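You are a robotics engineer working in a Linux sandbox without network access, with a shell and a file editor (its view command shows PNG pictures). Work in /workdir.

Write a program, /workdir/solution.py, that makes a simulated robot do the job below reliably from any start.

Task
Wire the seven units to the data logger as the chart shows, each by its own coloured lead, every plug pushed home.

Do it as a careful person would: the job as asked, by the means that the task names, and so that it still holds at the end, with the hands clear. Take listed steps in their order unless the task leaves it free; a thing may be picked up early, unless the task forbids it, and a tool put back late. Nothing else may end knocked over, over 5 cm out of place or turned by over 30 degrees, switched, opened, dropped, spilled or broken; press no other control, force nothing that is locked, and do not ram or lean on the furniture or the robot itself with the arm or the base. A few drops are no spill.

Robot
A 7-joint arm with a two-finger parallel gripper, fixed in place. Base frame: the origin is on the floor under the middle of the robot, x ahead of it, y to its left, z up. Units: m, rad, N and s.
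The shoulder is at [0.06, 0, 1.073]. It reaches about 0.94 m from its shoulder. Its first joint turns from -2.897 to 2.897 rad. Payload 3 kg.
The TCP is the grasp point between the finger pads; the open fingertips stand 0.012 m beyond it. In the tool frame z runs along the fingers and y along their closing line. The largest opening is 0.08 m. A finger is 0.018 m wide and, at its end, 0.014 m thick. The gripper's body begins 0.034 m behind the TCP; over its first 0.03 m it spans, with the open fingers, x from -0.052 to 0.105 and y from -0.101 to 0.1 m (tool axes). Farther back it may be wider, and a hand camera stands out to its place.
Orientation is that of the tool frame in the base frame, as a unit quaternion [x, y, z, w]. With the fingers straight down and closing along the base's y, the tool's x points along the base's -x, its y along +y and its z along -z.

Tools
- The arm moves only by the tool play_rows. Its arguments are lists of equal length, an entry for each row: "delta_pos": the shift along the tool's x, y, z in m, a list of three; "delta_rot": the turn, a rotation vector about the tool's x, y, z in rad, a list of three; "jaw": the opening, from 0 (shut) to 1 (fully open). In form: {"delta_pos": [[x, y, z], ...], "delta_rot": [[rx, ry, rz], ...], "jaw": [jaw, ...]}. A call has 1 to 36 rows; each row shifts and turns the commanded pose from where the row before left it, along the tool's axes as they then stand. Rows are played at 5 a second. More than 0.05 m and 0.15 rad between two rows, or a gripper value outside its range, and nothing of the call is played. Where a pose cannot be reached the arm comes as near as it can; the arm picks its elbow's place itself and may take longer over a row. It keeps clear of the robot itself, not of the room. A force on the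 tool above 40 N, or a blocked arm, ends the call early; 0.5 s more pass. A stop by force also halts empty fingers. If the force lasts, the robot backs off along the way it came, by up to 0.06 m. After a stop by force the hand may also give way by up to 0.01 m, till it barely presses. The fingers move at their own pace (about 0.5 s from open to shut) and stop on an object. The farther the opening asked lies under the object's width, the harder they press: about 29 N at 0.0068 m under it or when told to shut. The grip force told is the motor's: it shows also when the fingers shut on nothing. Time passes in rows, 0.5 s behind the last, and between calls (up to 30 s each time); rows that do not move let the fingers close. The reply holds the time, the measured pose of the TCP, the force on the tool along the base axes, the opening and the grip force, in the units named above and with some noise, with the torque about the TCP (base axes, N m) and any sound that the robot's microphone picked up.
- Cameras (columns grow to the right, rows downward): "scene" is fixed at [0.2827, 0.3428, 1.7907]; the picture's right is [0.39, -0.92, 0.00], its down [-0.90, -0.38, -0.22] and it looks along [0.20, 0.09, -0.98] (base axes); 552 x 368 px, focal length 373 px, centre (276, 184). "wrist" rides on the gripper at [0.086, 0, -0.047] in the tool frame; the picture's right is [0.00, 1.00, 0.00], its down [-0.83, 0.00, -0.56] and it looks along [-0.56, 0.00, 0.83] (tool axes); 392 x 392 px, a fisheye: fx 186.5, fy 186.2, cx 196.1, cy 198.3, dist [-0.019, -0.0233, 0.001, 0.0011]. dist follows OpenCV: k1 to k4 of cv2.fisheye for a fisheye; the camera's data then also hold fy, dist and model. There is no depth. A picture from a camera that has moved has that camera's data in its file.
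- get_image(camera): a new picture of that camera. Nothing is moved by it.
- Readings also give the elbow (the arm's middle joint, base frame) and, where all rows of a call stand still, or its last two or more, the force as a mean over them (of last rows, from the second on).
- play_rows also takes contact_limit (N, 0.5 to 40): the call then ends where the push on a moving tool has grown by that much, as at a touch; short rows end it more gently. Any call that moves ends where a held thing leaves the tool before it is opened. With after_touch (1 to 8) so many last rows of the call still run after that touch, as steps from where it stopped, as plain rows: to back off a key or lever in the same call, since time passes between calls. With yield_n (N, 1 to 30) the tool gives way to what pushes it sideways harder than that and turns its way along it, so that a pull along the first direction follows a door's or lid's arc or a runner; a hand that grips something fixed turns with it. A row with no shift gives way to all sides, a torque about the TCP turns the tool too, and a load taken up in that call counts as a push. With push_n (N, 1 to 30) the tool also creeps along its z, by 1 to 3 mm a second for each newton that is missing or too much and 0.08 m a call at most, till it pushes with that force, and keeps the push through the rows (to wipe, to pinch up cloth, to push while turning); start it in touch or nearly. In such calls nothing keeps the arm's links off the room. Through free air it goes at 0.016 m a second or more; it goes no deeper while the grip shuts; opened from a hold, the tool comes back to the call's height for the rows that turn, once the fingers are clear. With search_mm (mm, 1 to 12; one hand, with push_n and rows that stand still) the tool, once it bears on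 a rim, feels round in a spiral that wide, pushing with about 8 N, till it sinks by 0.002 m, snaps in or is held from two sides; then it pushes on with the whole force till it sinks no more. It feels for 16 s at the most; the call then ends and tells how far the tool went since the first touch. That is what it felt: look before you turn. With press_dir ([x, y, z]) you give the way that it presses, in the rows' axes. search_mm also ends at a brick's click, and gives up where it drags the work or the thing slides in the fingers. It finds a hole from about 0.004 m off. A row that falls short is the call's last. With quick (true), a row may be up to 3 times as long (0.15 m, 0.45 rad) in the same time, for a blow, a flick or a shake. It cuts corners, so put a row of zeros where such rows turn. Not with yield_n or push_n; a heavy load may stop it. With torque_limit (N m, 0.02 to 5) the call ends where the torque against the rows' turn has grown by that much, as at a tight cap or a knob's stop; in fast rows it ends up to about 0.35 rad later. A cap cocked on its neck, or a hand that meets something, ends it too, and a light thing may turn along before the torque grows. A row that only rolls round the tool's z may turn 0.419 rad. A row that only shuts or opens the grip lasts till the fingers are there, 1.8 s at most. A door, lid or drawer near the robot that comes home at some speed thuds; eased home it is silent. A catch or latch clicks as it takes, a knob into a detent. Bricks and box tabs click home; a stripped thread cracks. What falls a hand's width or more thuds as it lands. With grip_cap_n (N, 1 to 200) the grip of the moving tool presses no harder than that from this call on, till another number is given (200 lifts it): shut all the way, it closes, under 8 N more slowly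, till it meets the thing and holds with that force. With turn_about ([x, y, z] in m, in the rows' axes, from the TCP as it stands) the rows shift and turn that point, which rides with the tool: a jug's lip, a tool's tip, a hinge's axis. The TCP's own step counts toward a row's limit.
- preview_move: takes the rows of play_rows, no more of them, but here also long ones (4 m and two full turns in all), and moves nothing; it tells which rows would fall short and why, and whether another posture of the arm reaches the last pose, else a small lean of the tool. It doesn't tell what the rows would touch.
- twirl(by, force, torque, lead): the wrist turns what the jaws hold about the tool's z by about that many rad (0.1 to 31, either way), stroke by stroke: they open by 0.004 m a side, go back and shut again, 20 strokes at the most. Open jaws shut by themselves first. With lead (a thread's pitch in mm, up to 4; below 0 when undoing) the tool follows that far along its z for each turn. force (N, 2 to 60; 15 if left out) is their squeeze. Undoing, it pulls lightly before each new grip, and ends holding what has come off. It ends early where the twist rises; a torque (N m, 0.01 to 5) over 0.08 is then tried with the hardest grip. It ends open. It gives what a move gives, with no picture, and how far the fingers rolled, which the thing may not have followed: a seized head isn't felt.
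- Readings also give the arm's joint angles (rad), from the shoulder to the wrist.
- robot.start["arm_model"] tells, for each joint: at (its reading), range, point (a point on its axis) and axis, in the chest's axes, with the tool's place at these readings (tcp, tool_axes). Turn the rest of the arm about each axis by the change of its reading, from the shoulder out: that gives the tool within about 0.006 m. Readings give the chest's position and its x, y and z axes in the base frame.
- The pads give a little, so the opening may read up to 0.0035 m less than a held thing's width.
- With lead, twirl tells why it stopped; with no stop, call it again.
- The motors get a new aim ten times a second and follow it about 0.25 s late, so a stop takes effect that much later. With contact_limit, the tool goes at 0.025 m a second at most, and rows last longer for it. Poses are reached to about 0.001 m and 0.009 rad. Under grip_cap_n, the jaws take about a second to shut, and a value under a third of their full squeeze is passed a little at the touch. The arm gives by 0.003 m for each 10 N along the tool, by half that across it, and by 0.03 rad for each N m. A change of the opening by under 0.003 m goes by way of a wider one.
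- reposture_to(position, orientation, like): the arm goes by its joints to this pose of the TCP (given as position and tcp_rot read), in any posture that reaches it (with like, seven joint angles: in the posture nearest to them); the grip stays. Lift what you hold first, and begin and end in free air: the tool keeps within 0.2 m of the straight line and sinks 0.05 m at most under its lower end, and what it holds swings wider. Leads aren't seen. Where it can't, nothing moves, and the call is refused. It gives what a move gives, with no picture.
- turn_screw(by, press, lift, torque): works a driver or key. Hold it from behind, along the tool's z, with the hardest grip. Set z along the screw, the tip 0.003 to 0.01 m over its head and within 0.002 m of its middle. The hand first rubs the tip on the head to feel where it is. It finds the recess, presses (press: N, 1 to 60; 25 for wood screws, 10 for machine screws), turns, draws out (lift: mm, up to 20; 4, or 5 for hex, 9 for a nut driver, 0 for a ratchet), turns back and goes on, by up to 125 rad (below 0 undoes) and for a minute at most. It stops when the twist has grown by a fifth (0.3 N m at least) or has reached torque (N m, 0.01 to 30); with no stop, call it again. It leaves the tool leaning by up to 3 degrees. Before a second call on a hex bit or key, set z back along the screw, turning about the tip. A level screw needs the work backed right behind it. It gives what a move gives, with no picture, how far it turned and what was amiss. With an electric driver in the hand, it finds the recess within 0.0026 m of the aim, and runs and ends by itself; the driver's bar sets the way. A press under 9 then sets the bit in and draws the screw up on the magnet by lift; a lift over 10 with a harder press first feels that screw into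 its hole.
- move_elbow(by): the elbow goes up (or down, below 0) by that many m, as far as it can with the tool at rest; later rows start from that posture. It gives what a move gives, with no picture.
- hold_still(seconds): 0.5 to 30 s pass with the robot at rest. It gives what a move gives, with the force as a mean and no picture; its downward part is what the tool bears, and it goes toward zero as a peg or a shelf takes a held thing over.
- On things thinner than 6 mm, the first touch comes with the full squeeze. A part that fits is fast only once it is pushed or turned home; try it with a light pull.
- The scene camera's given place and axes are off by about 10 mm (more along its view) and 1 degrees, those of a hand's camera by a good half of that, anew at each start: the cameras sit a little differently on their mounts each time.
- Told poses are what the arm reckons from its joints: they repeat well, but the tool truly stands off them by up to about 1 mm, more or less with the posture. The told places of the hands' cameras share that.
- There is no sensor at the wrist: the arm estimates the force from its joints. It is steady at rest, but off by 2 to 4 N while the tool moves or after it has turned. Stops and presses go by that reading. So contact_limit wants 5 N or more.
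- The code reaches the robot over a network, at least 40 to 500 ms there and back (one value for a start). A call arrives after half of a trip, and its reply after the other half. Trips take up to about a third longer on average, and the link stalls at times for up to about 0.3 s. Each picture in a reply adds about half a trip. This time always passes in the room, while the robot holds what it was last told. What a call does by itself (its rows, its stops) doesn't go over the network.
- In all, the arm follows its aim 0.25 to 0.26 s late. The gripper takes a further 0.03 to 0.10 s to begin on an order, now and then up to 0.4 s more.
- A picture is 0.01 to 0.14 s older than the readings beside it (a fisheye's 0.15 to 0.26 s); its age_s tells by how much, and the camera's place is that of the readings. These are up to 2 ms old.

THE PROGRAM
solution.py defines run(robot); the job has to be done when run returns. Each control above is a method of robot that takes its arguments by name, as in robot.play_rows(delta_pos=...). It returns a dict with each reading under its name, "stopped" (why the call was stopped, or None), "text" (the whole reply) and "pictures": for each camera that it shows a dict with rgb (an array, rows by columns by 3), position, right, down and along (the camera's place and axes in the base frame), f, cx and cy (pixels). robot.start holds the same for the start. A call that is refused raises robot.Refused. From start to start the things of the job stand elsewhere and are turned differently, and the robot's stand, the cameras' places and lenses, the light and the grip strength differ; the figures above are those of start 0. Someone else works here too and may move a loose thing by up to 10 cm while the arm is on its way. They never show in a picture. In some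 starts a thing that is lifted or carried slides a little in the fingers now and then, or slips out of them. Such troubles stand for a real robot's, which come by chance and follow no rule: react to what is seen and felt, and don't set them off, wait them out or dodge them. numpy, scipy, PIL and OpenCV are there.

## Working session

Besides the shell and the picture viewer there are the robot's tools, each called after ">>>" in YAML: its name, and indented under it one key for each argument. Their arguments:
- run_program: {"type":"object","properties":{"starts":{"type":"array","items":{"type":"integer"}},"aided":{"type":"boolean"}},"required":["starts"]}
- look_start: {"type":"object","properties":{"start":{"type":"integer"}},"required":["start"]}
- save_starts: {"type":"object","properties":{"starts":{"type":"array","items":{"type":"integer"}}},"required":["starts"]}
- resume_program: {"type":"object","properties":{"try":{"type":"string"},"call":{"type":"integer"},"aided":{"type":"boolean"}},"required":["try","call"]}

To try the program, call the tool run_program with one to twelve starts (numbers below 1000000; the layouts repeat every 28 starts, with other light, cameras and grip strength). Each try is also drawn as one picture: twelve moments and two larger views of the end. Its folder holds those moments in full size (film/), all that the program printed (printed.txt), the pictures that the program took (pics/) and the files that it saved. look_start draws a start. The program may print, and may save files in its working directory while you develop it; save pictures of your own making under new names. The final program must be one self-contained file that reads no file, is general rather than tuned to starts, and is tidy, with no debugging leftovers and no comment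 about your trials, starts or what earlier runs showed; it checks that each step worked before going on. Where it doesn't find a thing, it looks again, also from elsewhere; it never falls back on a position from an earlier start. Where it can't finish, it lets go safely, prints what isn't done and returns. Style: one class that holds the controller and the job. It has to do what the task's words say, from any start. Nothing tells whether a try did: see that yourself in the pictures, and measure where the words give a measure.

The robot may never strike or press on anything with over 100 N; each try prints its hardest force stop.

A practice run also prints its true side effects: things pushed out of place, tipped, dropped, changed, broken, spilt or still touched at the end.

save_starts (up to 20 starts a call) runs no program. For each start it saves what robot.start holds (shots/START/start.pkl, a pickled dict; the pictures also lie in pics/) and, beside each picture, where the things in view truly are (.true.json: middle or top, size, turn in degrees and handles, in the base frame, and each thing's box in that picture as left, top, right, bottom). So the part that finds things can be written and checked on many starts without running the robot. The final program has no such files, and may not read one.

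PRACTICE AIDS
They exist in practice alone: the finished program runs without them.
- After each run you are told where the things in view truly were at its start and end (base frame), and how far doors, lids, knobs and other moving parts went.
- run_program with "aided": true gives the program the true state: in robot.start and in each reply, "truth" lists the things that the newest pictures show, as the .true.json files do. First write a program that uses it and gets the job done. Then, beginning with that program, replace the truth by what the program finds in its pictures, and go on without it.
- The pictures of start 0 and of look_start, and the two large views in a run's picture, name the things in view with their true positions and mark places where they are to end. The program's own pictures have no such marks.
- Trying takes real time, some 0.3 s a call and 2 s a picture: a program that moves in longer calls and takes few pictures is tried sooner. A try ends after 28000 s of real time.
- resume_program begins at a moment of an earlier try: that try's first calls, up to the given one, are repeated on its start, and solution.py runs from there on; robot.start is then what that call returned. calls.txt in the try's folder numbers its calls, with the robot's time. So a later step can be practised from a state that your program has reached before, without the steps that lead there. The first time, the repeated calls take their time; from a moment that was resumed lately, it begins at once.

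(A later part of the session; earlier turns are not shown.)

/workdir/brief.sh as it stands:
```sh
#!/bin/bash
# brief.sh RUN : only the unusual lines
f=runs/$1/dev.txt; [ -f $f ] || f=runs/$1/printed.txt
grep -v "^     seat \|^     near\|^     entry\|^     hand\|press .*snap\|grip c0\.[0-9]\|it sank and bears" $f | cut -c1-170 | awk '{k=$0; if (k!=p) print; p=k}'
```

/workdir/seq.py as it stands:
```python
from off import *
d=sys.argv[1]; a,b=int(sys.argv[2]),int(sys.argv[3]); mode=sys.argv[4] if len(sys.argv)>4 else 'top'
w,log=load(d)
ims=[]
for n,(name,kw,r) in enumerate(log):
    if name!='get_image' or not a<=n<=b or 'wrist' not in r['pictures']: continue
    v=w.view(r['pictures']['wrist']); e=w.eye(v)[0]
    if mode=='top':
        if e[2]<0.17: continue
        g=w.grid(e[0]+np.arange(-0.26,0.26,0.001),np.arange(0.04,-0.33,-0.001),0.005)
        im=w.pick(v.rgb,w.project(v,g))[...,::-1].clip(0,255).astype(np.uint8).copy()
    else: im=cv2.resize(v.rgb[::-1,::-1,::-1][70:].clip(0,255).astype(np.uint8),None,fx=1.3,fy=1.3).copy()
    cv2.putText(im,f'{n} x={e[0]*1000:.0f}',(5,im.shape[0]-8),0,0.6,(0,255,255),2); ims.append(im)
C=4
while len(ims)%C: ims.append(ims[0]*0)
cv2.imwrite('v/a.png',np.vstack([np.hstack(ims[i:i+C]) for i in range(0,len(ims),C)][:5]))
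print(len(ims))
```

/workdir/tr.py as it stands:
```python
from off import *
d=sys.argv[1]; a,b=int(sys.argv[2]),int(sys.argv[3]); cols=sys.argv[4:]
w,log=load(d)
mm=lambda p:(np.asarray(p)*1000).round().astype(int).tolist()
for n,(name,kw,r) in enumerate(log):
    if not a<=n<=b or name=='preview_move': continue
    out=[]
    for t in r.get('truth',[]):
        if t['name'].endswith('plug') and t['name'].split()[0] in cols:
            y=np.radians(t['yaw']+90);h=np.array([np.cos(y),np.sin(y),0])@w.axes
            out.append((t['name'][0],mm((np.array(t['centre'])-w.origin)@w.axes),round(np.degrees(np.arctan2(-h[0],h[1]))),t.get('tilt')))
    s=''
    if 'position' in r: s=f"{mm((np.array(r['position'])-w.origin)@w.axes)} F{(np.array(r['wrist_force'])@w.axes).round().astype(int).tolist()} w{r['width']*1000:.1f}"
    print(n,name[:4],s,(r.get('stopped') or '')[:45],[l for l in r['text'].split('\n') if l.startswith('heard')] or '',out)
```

View /workdir/v/a.png

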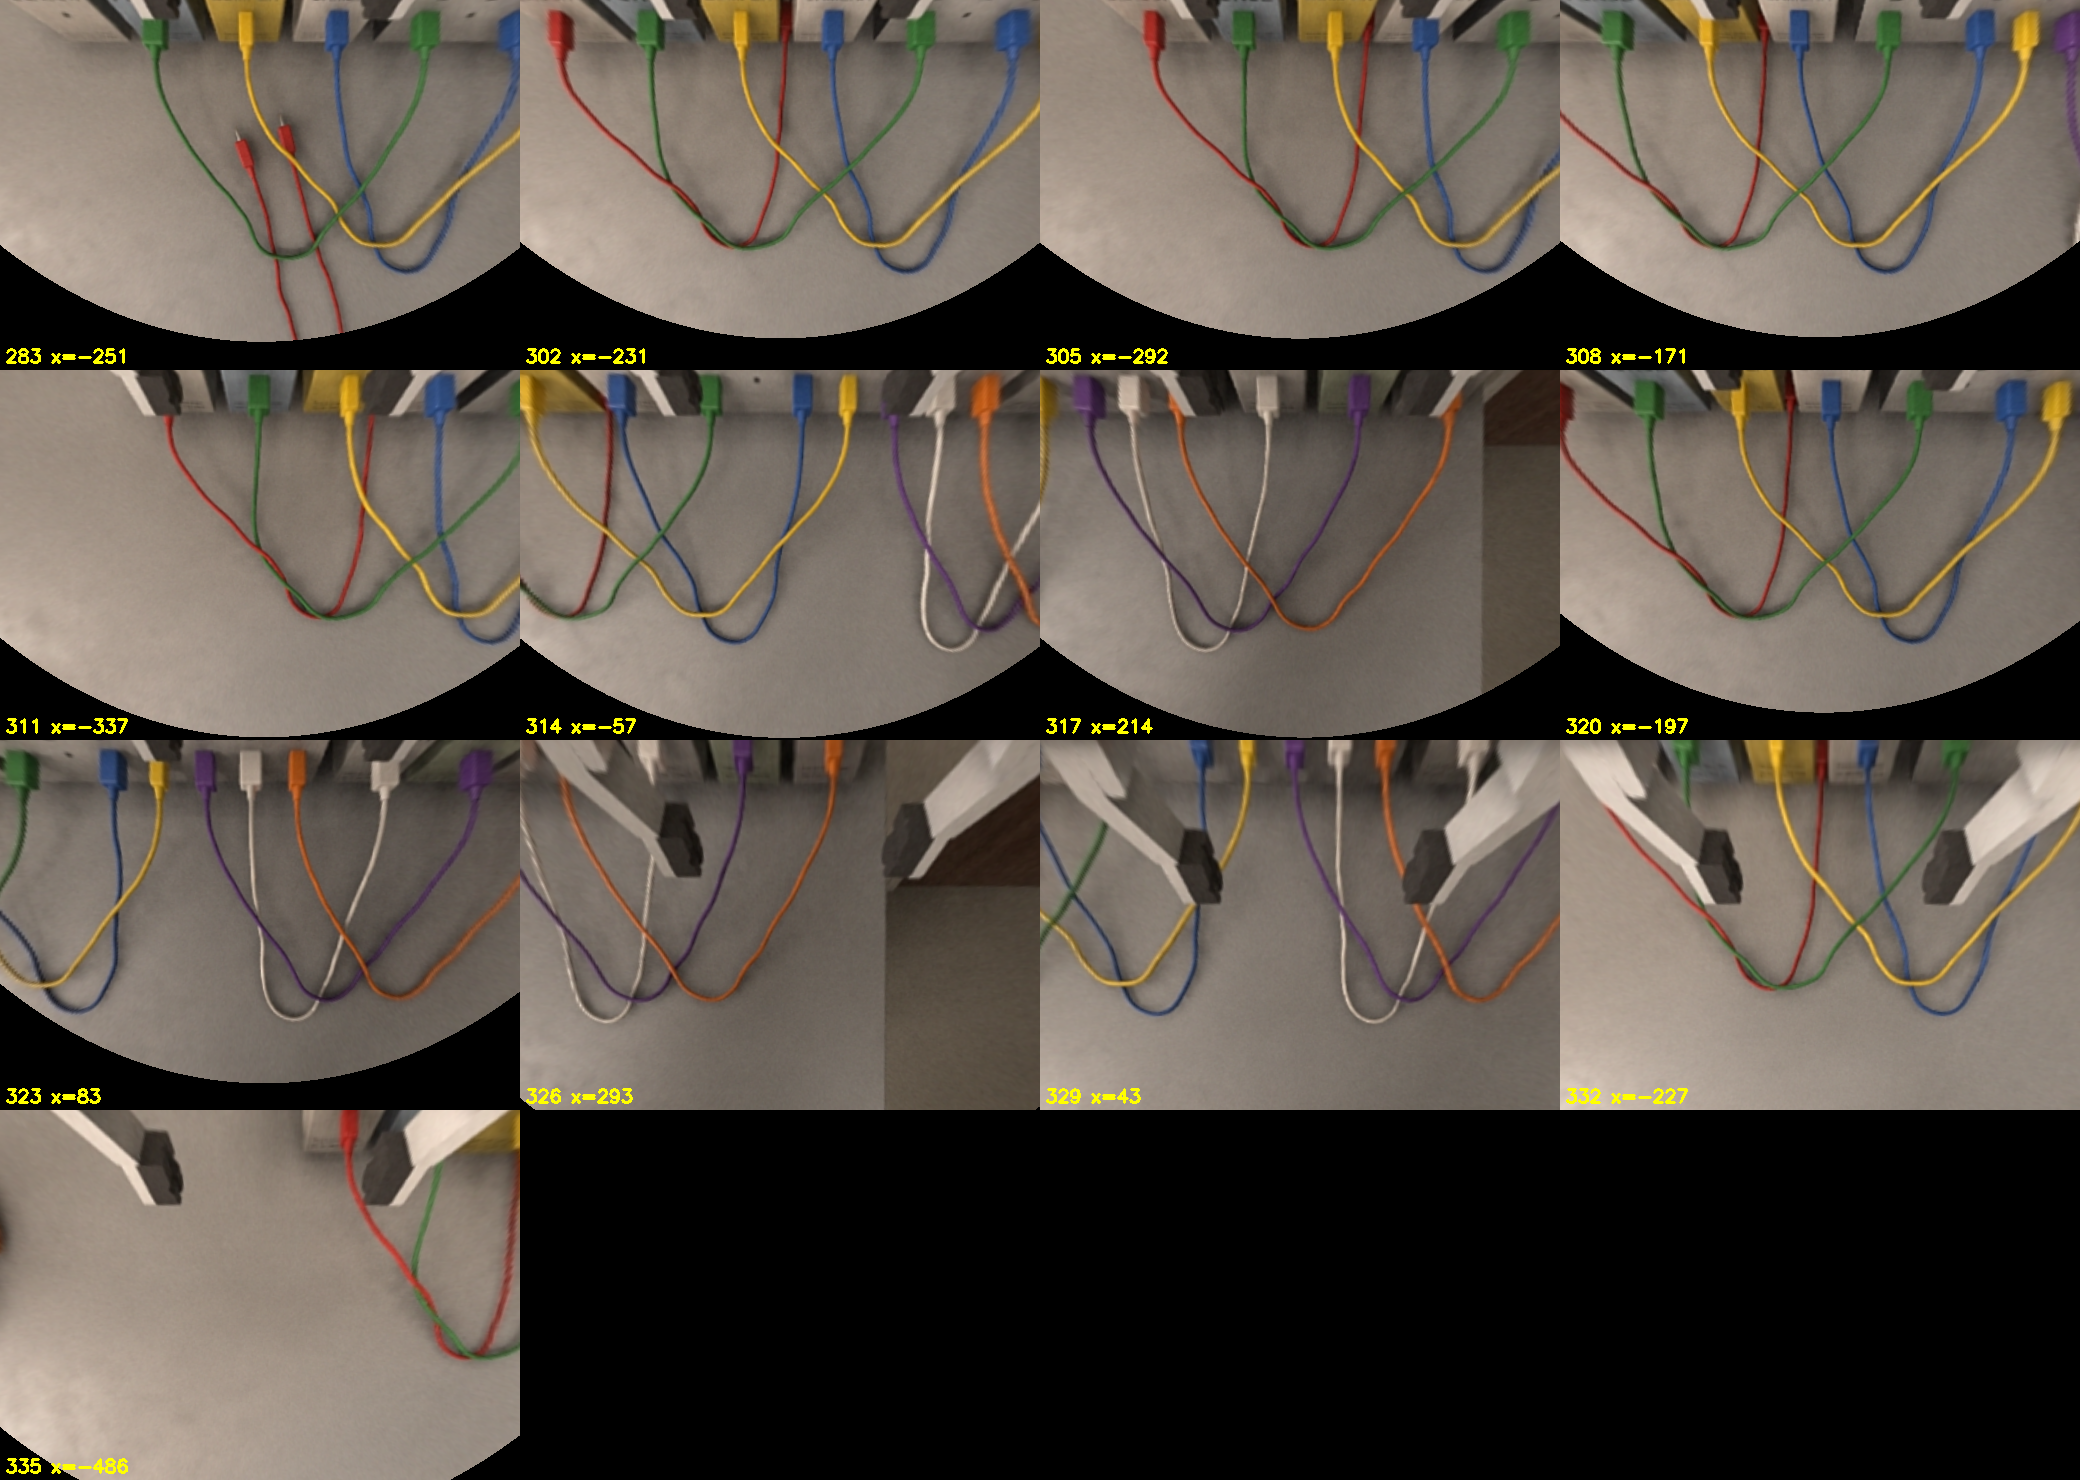

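```bash
cd /workdir && grep -v "seat " runs/012_start7/printed.txt | sed -n 12,50p | cut -c1-150; python3 seq.py runs/012_start7 60 200
```

```text
     entry [-0.4, -3.1, 0.0]  [-1.1, -1.8, 0.0]
     press [-0.4, 2.2, -0.1] snap [-4.7, -19.9, 4.9]
[66] t=105 purple->port 5 at [68.1, -56.4] -21 m0.90 grip c0.1 h-12 d2 hold c0.7 h-7 d3
[66] t=105 purple->TRACKER at [113.0, -74.5] -23 m0.94 grip c0.0 h-23 d3 hold c0.3 h-23 d3
     near [-0.0, 1.1, -1.8] pitch 7 m0.95
     hand TRACKER w 0.0152 []
     entry [-0.4, -4.5, 0.0]  [0.7, -1.0, -0.2]
     press [-0.2, 0.9, 0.3] snap [-0.4, -1.1, 0.4]
[85] t=136 purple->port 5 at [69.5, -55.4] -6 m0.94 grip c0.0 h-6 d3 hold c0.3 h-6 d3
     near [-0.3, 1.8, -2.5] pitch 8 m0.95
     hand port 5 w 0.0152 []
     entry [-0.4, -3.5, 0.0]  [-0.5, 0.8, 0.6]
     press [-0.3, 2.0, -0.1] snap [-4.9, -15.3, 2.1]
[104] t=164 white->port 6 at [78.4, -165.5] -11 m0.90 grip c2.1 h-11 d2 sh RUN20 hold c0.8 h-11 d26
[104] t=164 white->SONAR at [122.8, -175.7] -11 m0.82 grip c1.2 h-20 d3 sh hold c1.0 h-11 d48
     near [-0.1, 0.1, -0.2] pitch 2 m0.85
     hand SONAR w 0.017 [([0.4, 1.2, 0.4], 90)]
     entry [-0.2, -5.3, -0.3]  [0.4, -0.8, 0.4]
     press [-0.3, -0.5, -0.4] snap [-0.3, -1.6, 0.2]
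[123] t=192 white->port 6 at [63.2, -150.4] 44 m0.95 grip c2.4 h44 d3 sh RUN35 hold c1.8 h44 d26 sh
     near [-0.0, 0.3, -1.7] pitch -3 m0.96
     hand port 6 w 0.017 [([0.1, -1.6, 0.4], 91)]
     entry [-0.3, -2.6, -0.1]  [0.4, 1.4, -0.2]
     press [-0.3, 2.0, -0.1] snap [-2.7, -16.0, 1.4]
[144] t=226 blue->CAMERA at [-139.1, -55.4] -8 m0.90 grip c0.0 h-8 d3 hold c0.3 h-8 d3
[144] t=226 blue->port 3 at [-91.5, -63.1] -10 m0.94 grip c0.0 h-10 d2 hold c0.3 h-10 d3
     near [0.2, 1.4, -1.8] pitch 9 m0.94
   [149] HEARD ['heard: pop']
     hand port 3 w 0.0152 [([0.3, 1.8, -1.6], 90)]
     entry [0.1, -9.9, -0.5]  [-0.4, -0.8, 1.5]
   [157] t=248.0 stop: stopped in row 2: it sank and bears again, or is held from two sides; the comman [0.3, -0.4, 1.3]
     search [-0.2, 1.6, 0.8] snap [0.5, -0.1, 1.3]
the fingers found no plug in port 5
   [179] HEARD ['heard: pop']
the purple plug has come out of TRACKER
[185] t=278 blue->CAMERA at [-138.9, -55.0] -11 m0.94 grip c0.0 h-11 d2 hold c0.3 h-11 d3
     near [-0.0, 1.3, -2.0] pitch 8 m0.95
     hand CAMERA w 0.0152 [([-0.1, 1.8, 1.4], 90)]
     entry [-0.4, -3.4, -0.5]  [-0.1, -0.8, 0.2]
12
```

View /workdir/v/a.png

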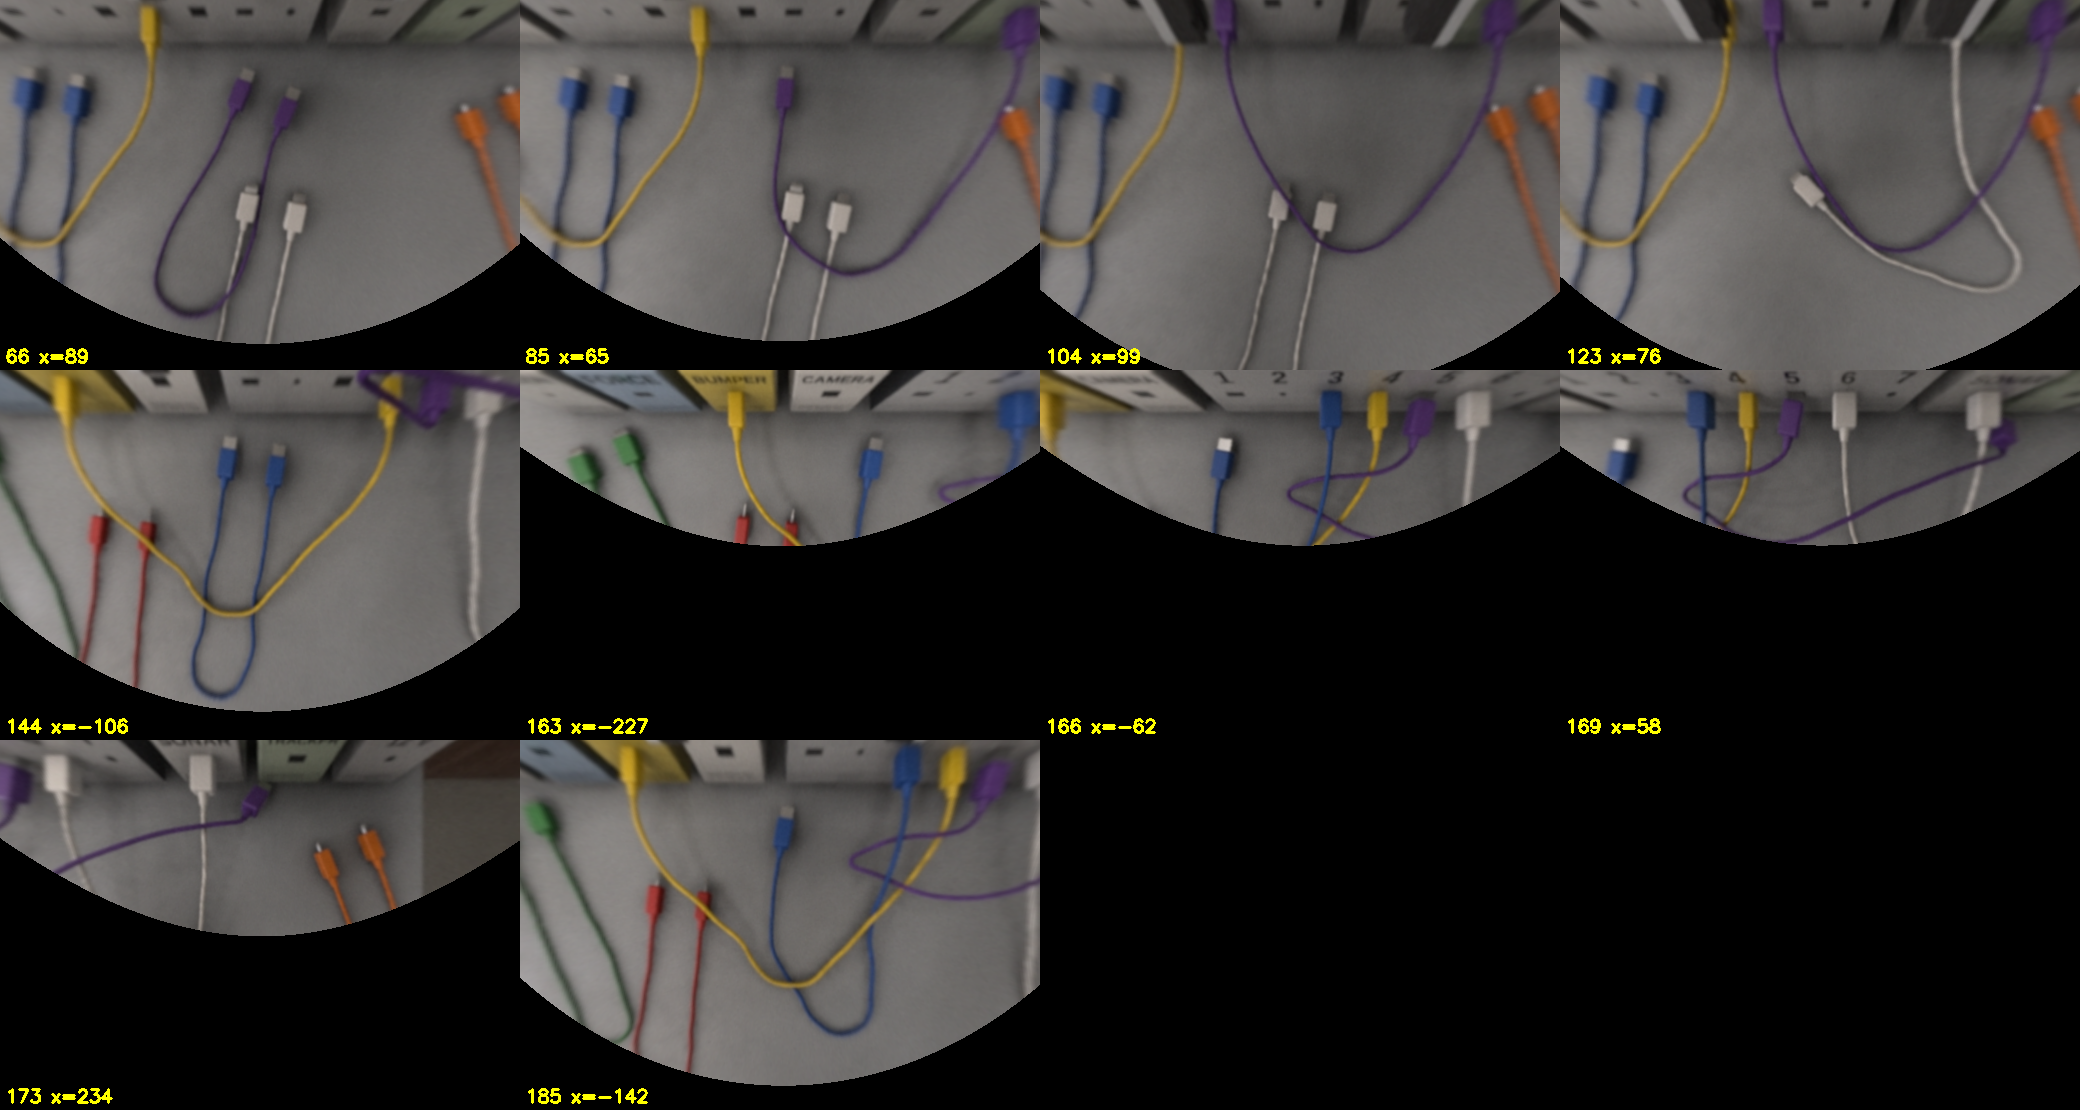

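```bash
cd /workdir && python3 tr.py runs/012_start7 123 150 white | cut -c1-170; python3 seq.py runs/012_start7 106 146 all
```

```text
123 get_    [('w', [188, -13, 40], 0, 90), ('w', [65, -151, 6], 44, 90)]
125 play [65, -152, 80] F[0, -1, -1] w60.0   [('w', [188, -13, 40], 0, 90), ('w', [65, -151, 6], 44, 90)]
126 get_    [('w', [188, -13, 40], 0, 90), ('w', [65, -151, 6], 44, 90)]
127 play [89, -177, 74] F[1, 0, -2] w28.0   [('w', [188, -13, 40], 0, 90), ('w', [65, -151, 6], 44, 90)]
128 play [90, -177, 37] F[0, 0, -2] w28.0   [('w', [188, -13, 40], 0, 90), ('w', [65, -151, 6], 44, 90)]
129 play [89, -177, 18] F[0, 2, 1] w28.0   [('w', [188, -13, 40], 0, 90), ('w', [65, -151, 6], 44, 90)]
130 play [65, -152, 19] F[1, -2, -1] w28.0   [('w', [188, -13, 40], 0, 90), ('w', [65, -151, 6], 44, 90)]
131 play [65, -151, 20] F[0, 0, 0] w17.0   [('w', [188, -13, 40], 0, 90), ('w', [65, -150, 6], 44, 91)]
132 play [89, -177, 22] F[0, -1, -2] w17.0   [('w', [188, -13, 40], 0, 90), ('w', [89, -176, 9], 44, 91)]
133 play [76, -33, 54] F[-1, -2, 0] w17.0   [('w', [188, -13, 40], 0, 90), ('w', [76, -32, 40], 0, 91)]
134 get_    [('w', [188, -13, 40], 0, 90), ('w', [76, -32, 40], 0, 91)]
135 play [76, -28, 54] F[-1, -2, 0] w17.0   [('w', [188, -13, 40], 0, 90), ('w', [76, -27, 40], 0, 91)]
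136 play [76, -19, 53] F[0, 1, 0] w17.0 stopped in row 14: the force on the tool chan  [('w', [188, -13, 40], 0, 90), ('w', [76, -17, 40], 0, 90)]
137 play [76, -19, 53] F[0, 3, 0] w17.0   [('w', [188, -13, 40], 0, 90), ('w', [76, -17, 40], 0, 91)]
138 play [76, -15, 53] F[-3, -16, 1] w17.0  ['heard: snap'] [('w', [188, -13, 40], 0, 90), ('w', [76, -13, 40], 0, 90)]
139 play [76, -15, 53] F[-3, -13, 1] w17.0   [('w', [188, -13, 40], 0, 90), ('w', [76, -13, 40], 0, 90)]
140 play [76, -15, 53] F[0, -2, 0] w22.0   [('w', [188, -13, 40], 0, 90), ('w', [76, -13, 40], 0, 90)]
141 play [76, -22, 90] F[0, -1, -2] w22.0   [('w', [188, -13, 40], 0, 90), ('w', [76, -13, 40], 0, 90)]
143 play [-103, -54, 128] F[25, 4, -14] w80.0   [('w', [188, -13, 40], 0, 90), ('w', [76, -13, 40], 0, 90)]
144 get_    [('w', [188, -13, 40], 0, 90), ('w', [76, -13, 40], 0, 90)]
146 play [-92, -65, 80] F[0, 0, 0] w60.0   [('w', [188, -13, 40], 0, 90), ('w', [76, -13, 40], 0, 90)]
147 get_    [('w', [188, -13, 40], 0, 90), ('w', [76, -13, 40], 0, 90)]
148 play [-89, -63, 71] F[5, 0, 0] w26.7   [('w', [188, -13, 40], 0, 90), ('w', [76, -13, 40], 0, 90)]
149 play [-94, -65, 35] F[0, 1, 0] w26.5  ['heard: pop'] [('w', [188, -13, 40], 0, 90), ('w', [76, -13, 40], 0, 90)]
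150 play [-91, -64, 17] F[2, -1, 4] w26.5   [('w', [188, -13, 40], 0, 90), ('w', [76, -13, 40], 0, 90)]
8
```

View /workdir/v/a.png

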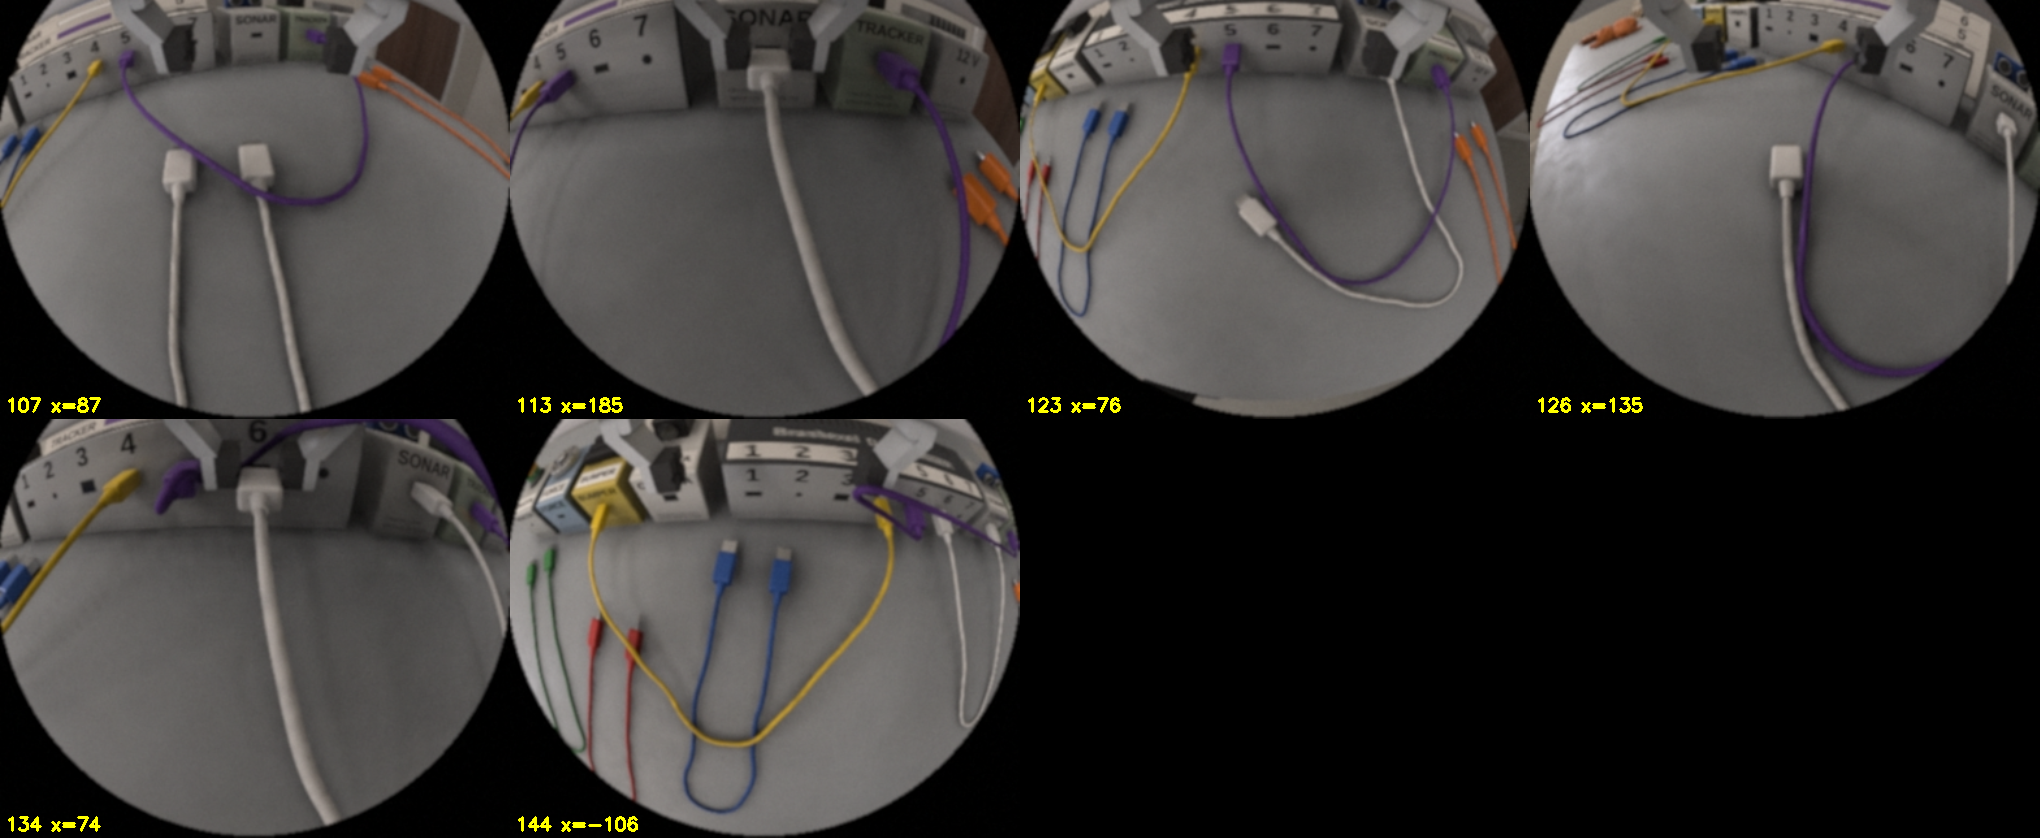

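```bash
cd /workdir && for s in 5 6; do echo == $s; ./brief.sh 012_start$s | head -48 | cut -c1-140; done; python3 seq.py runs/012_start5 280 430
```

```text
== 5
frame [0.5482 0.4129 0.7408] mount [4.8, 0.3, 2.3, -10.3, -1.8, -1.0]
order ('purple', 'yellow', 'white', 'blue', 'red', 'green', 'orange') {('purple', 'white'): 1.4, ('yellow', 'blue'): 0.3, ('yellow', 'red'):
[104] t=154 white->SONAR at [214.8, -121.9] 6 m0.91 grip c3.3 h6 d2 sh RUN50 hold c1.2 h9 d68
     search [1.3, 0.3, -0.5] snap [-1.0, -1.3, -1.2]
[123] t=180 white->SONAR at [219.9, -102.4] 10 m0.94 grip c4.9 h36 d2 hold c2.1 h1 d64
     search [1.1, 0.8, 0.3] snap [-2.1, -0.2, -1.7]
     search [1.6, 0.8, -0.6] snap [-0.8, -1.6, -0.5]
[220] t=322 green->port 1 at [-381.6, -86.3] -4 m0.88 grip c4.2 h-4 d6 sh RUN35 hold c0.8 h-4 d32
     search [2.3, 0.1, 0.8] snap [-1.6, -1.4, 0.7]
[239] t=350 green->port 1 at [-383.0, -67.0] 56 m0.95 grip None hold c2.1 h8 d155
   DRAW [239] t=350 green [-383.0, -67.0] c2.1 h8 d155  to [-293.0, -90.0]
[252] t=371 green->port 1 at [-307.6, -93.8] -26 m0.62 grip c2.4 h-26 d3 hold c1.2 h26 d68
the fingers closed to 0.0116 m on the green plug
     search [0.8, 1.0, 1.1] snap [0.4, -1.6, 1.9]
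[292] t=434 orange->port 7 at [278.0, -149.9] -77 m0.96 grip c4.0 h-77 d6 sh RUN35 hold c2.1 h-65 d156
[292] t=434 orange->12 V at [295.1, -175.3] -93 m0.97 grip c8.2 h-93 d6 sh RUN50 hold c2.3 h-93 d25
     search [-5.5, -0.5, -9.1]  [1.4, -2.4, -0.6]
     press [-5.4, 0.1, -9.8]  [-2.8, -2.8, 1.0]
     regrip [-0.2, 3.2, -4.5]  [-0.7, -1.4, 3.9]
the orange plug did not go home in port 7
[322] t=495 orange->port 7 at [91.9, -68.6] 65 m0.91 grip None hold c0.9 h19 d39
[341] t=526 orange->port 7 at [87.2, -46.9] 106 m0.86 grip None hold c1.1 h17 d48
   DRAW [341] t=526 orange [87.2, -46.9] c1.1 h17 d48  to [147.2, -80.0]
[357] t=545 orange->port 7 at [81.8, -62.0] 109 m0.84 grip None hold c1.2 h23 d49
   DRAW [357] t=545 orange [81.8, -62.0] c1.2 h23 d49  to [21.8, -130.0]
[373] t=566 orange->port 7 at [-16.3, -224.0] 155 m0.97 grip None hold c1.0 h123 d51
   DRAW [373] t=566 orange [-16.3, -224.0] c1.0 h123 d51  to [93.7, -150.0]
the orange cable no longer lies where it did
[380] t=579 orange->port 7 at [-16.1, -224.3] 155 m0.97 grip None hold c1.2 h117 d62
   DRAW [380] t=579 orange [-16.1, -224.3] c1.2 h117 d62  to [93.9, -150.0]
the orange cable no longer lies where it did
[387] t=590 orange->port 7 at [-16.0, -224.0] 155 m0.98 grip None hold c1.3 h120 d36
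   DRAW [387] t=590 orange [-16.0, -224.0] c1.3 h120 d36  to [44.0, -190.0]
     search [-0.5, -8.3, -0.5]  [2.1, -5.2, 1.3]
the orange plug did not find the mouth of port 7
FILLED 14 t 704.4
== 6
frame [0.6559 0.376  0.7404] mount [4.0, 1.3, 7.6, -3.0, -5.4, 3.1]
order ('yellow', 'purple', 'white', 'blue', 'green', 'red', 'orange') {('yellow', 'blue'): 1.1, ('yellow', 'red'): 0.3, ('purple', 'white'):
[104] t=155 white->port 6 at [159.4, -52.4] 35 m0.98 grip c11.9 h9 d2 hold c4.4 h-37 d152
[104] t=155 white->SONAR at [192.2, -77.3] 22 m0.83 grip c1.8 h22 d3 sh RUN20 hold c2.1 h22 d14 sh
[125] t=184 white->port 6 at [168.0, -31.2] 18 m0.98 grip c210.2 h1 d6 hold c6.3 h-25 d164
   DRAW [125] t=184 white [168.0, -31.2] c6.3 h-25 d164  to [148.0, -80.0]
   [132] HEARD ['heard: pop']
the purple plug has come out of TRACKER
     search [-0.3, -3.3, 1.2] snap [-0.1, 0.8, -0.7]
   [198] t=290.5 stop: stopped in row 10: the held thing left the tool; the commanded pose is now the m [-0.5, 1.0, 0.8]
the blue plug slipped or caught on its way
[209] t=301 blue->CAMERA at [-238.8, -108.7] 38 m0.80 grip c29.0 h38 d6 sh RUN50 hold c9.5 h52 d194
   DRAW [209] t=301 blue [-238.8, -108.7] c9.5 h52 d194  to [-158.8, -80.0]
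[226] t=329 blue->CAMERA at [-205.5, -188.2] 146 m0.92 grip c1.2 h120 d3 hold c1.3 h-34 d3
the fingers closed to 0.0133 m on the blue plug
[242] t=354 blue->CAMERA at [-196.5, -162.1] 45 m0.97 grip c1.5 h45 d2 sh hold c1.6 h62 d111
     search [0.1, -3.5, 3.0]  [-1.2, -1.3, -0.8]
     press [0.1, -2.3, 2.4]  [0.6, -1.5, -0.1]
     regrip [0.0, 3.6, -4.0] snap [1.0, -22.3, 1.1]
[306] t=455 red->BEACON at [-275.4, -171.7] 37 m0.95 grip c1.0 h37 d2 sh hold c1.3 h37 d3 sh
[306] t=455 red->port 2 at [-170.1, -133.5] 19 m0.79 grip c3.9 h19 d2 sh RUN50 hold c1.6 h16 d108
[328] t=485 red->port 2 at [-97.5, -155.5] -45 m0.94 grip c2.1 h-45 d2 sh RUN35 hold c1.8 h-45 d26 sh
[349] t=517 orange->port 7 at [228.1, -150.9] 12 m0.97 grip c11.0 h12 d6 sh RUN50 hold c2.7 h-17 d134
[349] t=517 orange->12 V at [246.9, -159.1] 2 m0.97 grip c5.9 h2 d6 sh RUN50 hold c2.8 h5 d128
   DRAW [349] t=517 orange [228.1, -150.9] c2.7 h-17 d134  to [188.1, -150.0]
the fingers closed to 0.0000 m on the orange lead
[361] t=533 orange->port 7 at [230.3, -153.2] -2 m0.97 grip c9.0 h-2 d6 sh RUN50 hold c1.4 h-5 d88
[361] t=533 orange->12 V at [247.3, -159.8] 1 m0.95 grip c6.3 h1 d6 sh RUN50 hold c1.2 h4 d68
   DRAW [361] t=533 orange [230.3, -153.2] c1.4 h-5 d88  to [190.3, -150.0]
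[431] t=628 purple->TRACKER at [178.6, -99.8] -60 m0.89 grip c12.7 h-34 d0 hold c2.2 h-34 d150
   DRAW [431] t=628 purple [178.6, -99.8] c2.2 h-34 d150  to [98.6, -110.0]
the purple cable no longer lies where it did
[438] t=635 purple->TRACKER at [178.9, -98.9] -61 m0.89 grip c14.3 h-35 d1 hold c2.4 h-58 d108
   DRAW [438] t=635 purple [178.9, -98.9] c2.4 h-58 d108  to [228.9, -90.0]
the purple cable no longer lies where it did
[445] t=644 purple->TRACKER at [178.6, -99.2] -61 m0.90 grip c14.0 h-35 d0 hold c3.3 h-23 d181
   DRAW [445] t=644 purple [178.6, -99.2] c3.3 h-23 d181  to [228.6, -80.0]
the purple cable no longer lies where it did
[452] t=652 purple->TRACKER at [178.8, -99.2] -60 m0.88 grip c13.7 h-35 d0 hold c4.2 h-58 d108
   DRAW [452] t=652 purple [178.8, -99.2] c4.2 h-58 d108  to [228.8, -90.0]
the purple cable no longer lies where it did
[459] t=660 purple->TRACKER at [178.6, -99.1] -60 m0.88 grip c13.9 h-34 d0 hold c4.4 h-34 d153
   DRAW [459] t=660 purple [178.6, -99.1] c4.4 h-34 d153  to [228.6, -80.0]
the purple cable no longer lies where it did
[466] t=668 purple->TRACKER at [178.7, -99.0] -60 m0.87 grip c14.3 h-34 d0 hold c4.6 h-51 d60
   DRAW [466] t=668 purple [178.7, -99.0] c4.6 h-51 d60  to [228.7, -90.0]
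   [473] HEARD ['heard: pop']
the white plug has come out of SONAR
16
```

View /workdir/v/a.png

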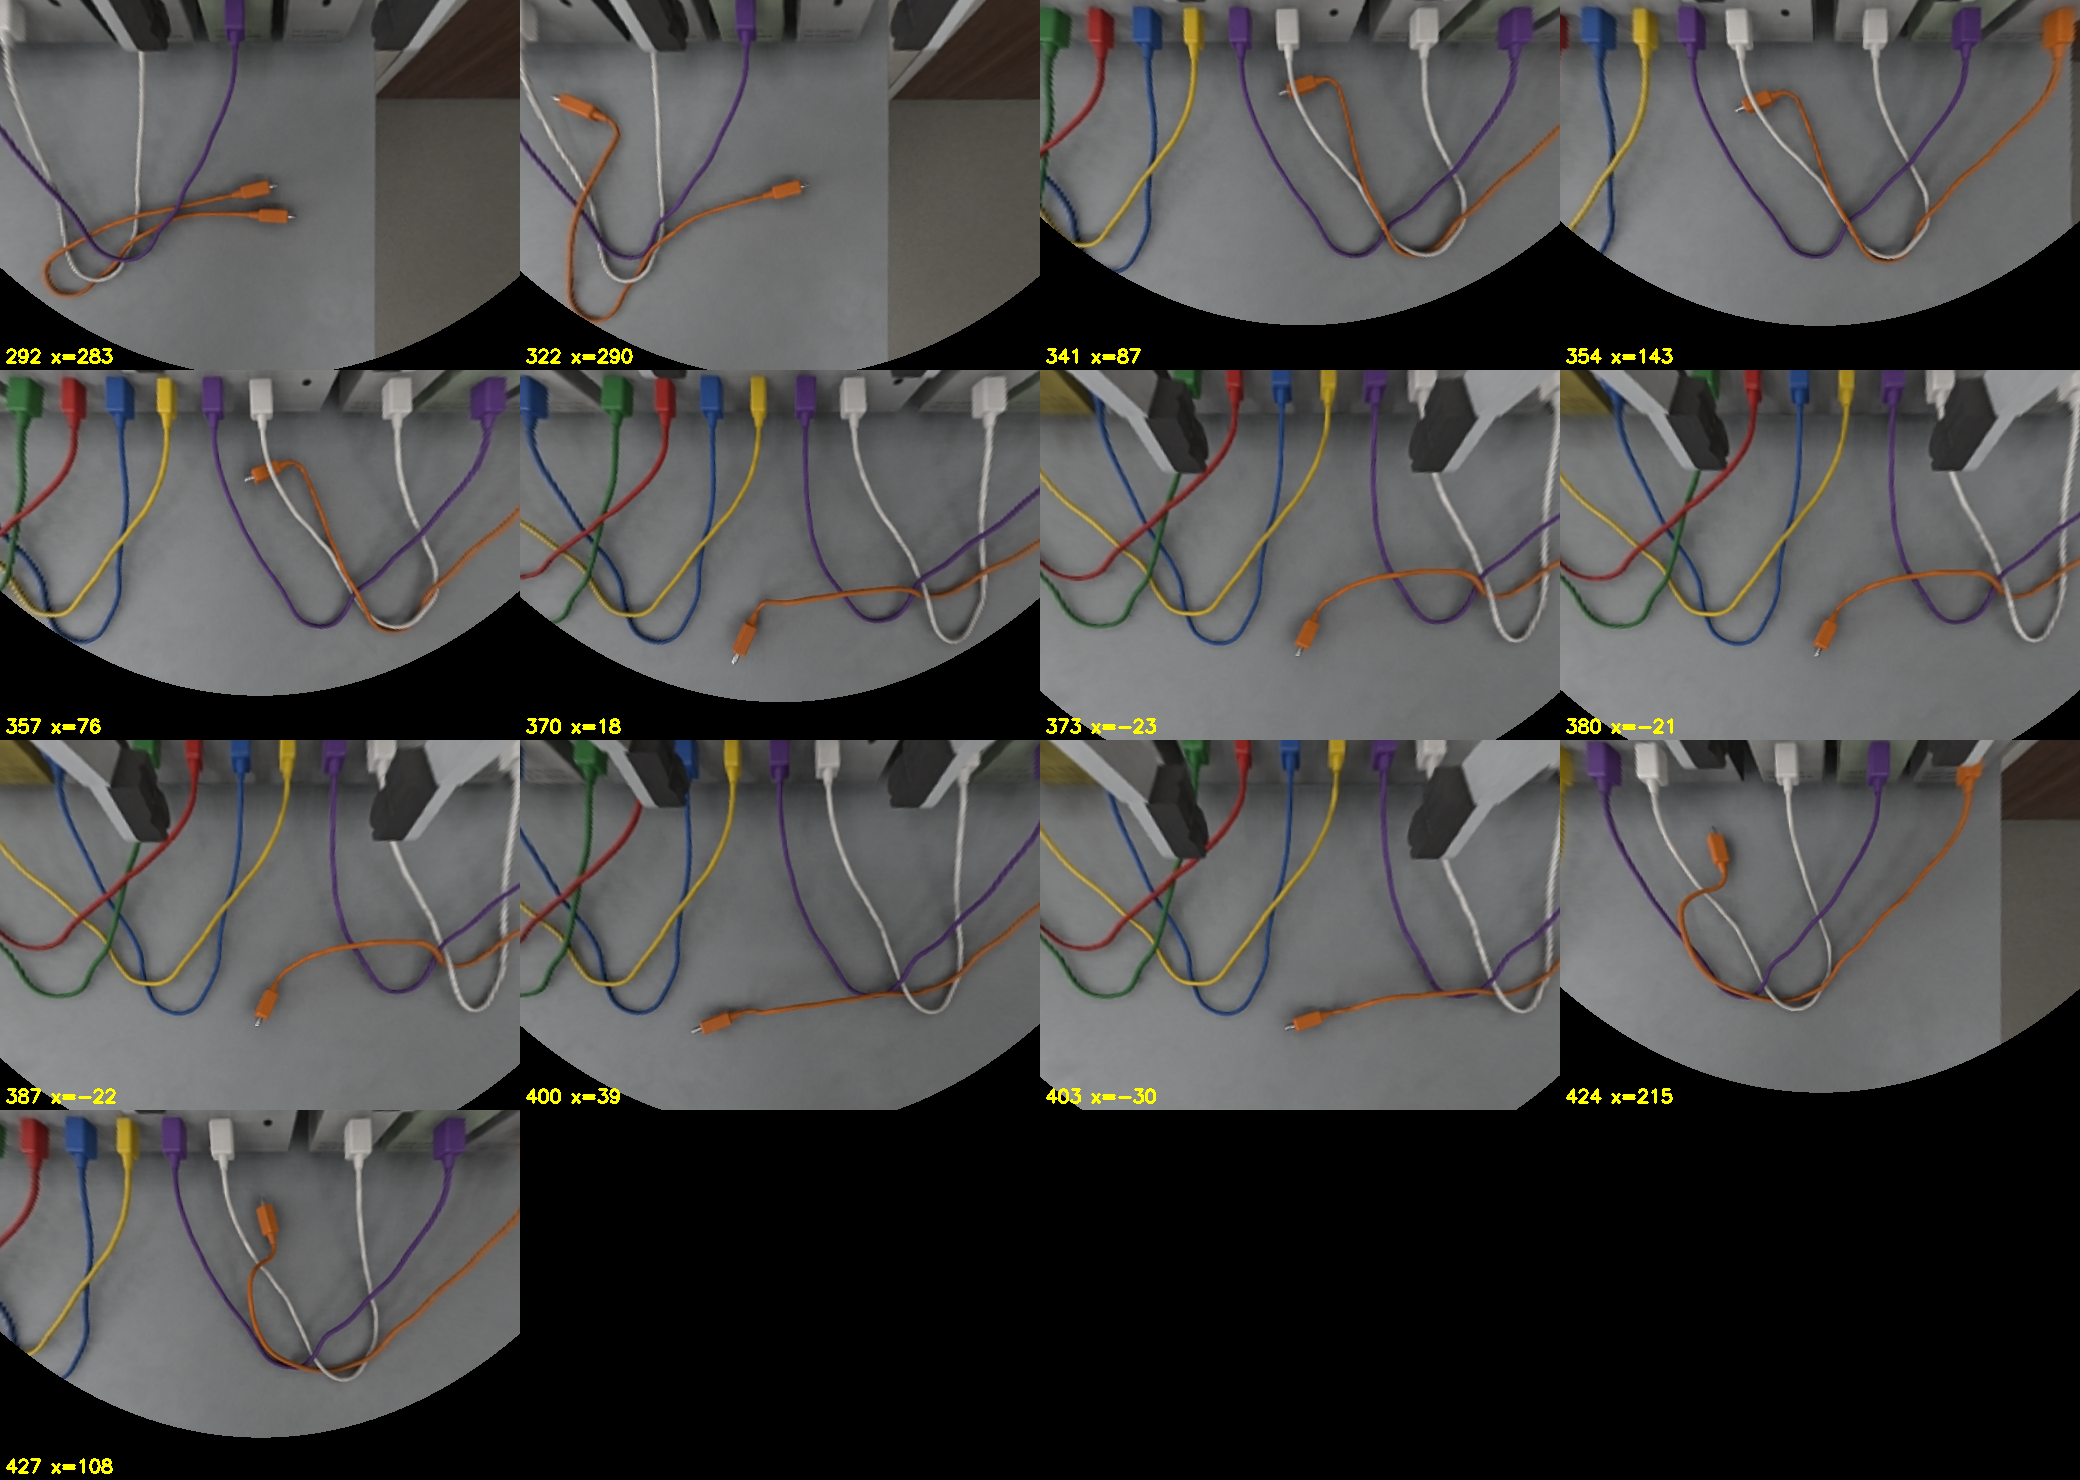

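```bash
cd /workdir && python3 tr.py runs/012_start6 192 200 blue | cut -c1-170;  python3 seq.py runs/012_start6 100 245; cp v/a.png v/b.png; python3 seq.py runs/012_start6 345 570; python3 -c "
import cv2,numpy as np
a,b=cv2.imread('v/b.png'),cv2.imread('v/a.png')
cv2.imwrite('v/a.png',cv2.resize(np.vstack([a,b]),None,fx=.62,fy=.62,interpolation=cv2.INTER_AREA))"
```

```text
192 play [-186, -123, 79] F[-1, 1, 1] w59.9   [('b', [-186, -118, 7], -8, 90), ('b', [-39, -12, 40], 0, 90)]
193 get_    [('b', [-186, -118, 7], -8, 90), ('b', [-39, -12, 40], 0, 90)]
194 play [-186, -122, 71] F[0, 2, 1] w31.8   [('b', [-186, -118, 7], -8, 90), ('b', [-39, -12, 40], 0, 90)]
195 play [-186, -121, 34] F[0, -1, 0] w31.8   [('b', [-186, -118, 7], -8, 90), ('b', [-39, -12, 40], 0, 90)]
196 play [-186, -121, 16] F[0, 1, 2] w31.8   [('b', [-186, -118, 7], -8, 90), ('b', [-39, -12, 40], 0, 90)]
197 play [-186, -121, 16] F[1, 1, 2] w15.5   [('b', [-185, -119, 8], -25, 89), ('b', [-39, -12, 40], 0, 90)]
198 play [-188, -69, 75] F[-1, 0, 1] w0.0 stopped in row 10: the held thing left the to  [('b', [-240, -107, 7], 36, 90), ('b', [-39, -12, 40], 0, 90)]
199 play [-188, -69, 75] F[-1, 0, 0] w12.9   [('b', [-240, -107, 7], 36, 90), ('b', [-39, -12, 40], 0, 90)]
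200 play [-188, -76, 90] F[-1, 0, 2] w12.9   [('b', [-240, -107, 7], 36, 90), ('b', [-39, -12, 40], 0, 90)]
16
28
```

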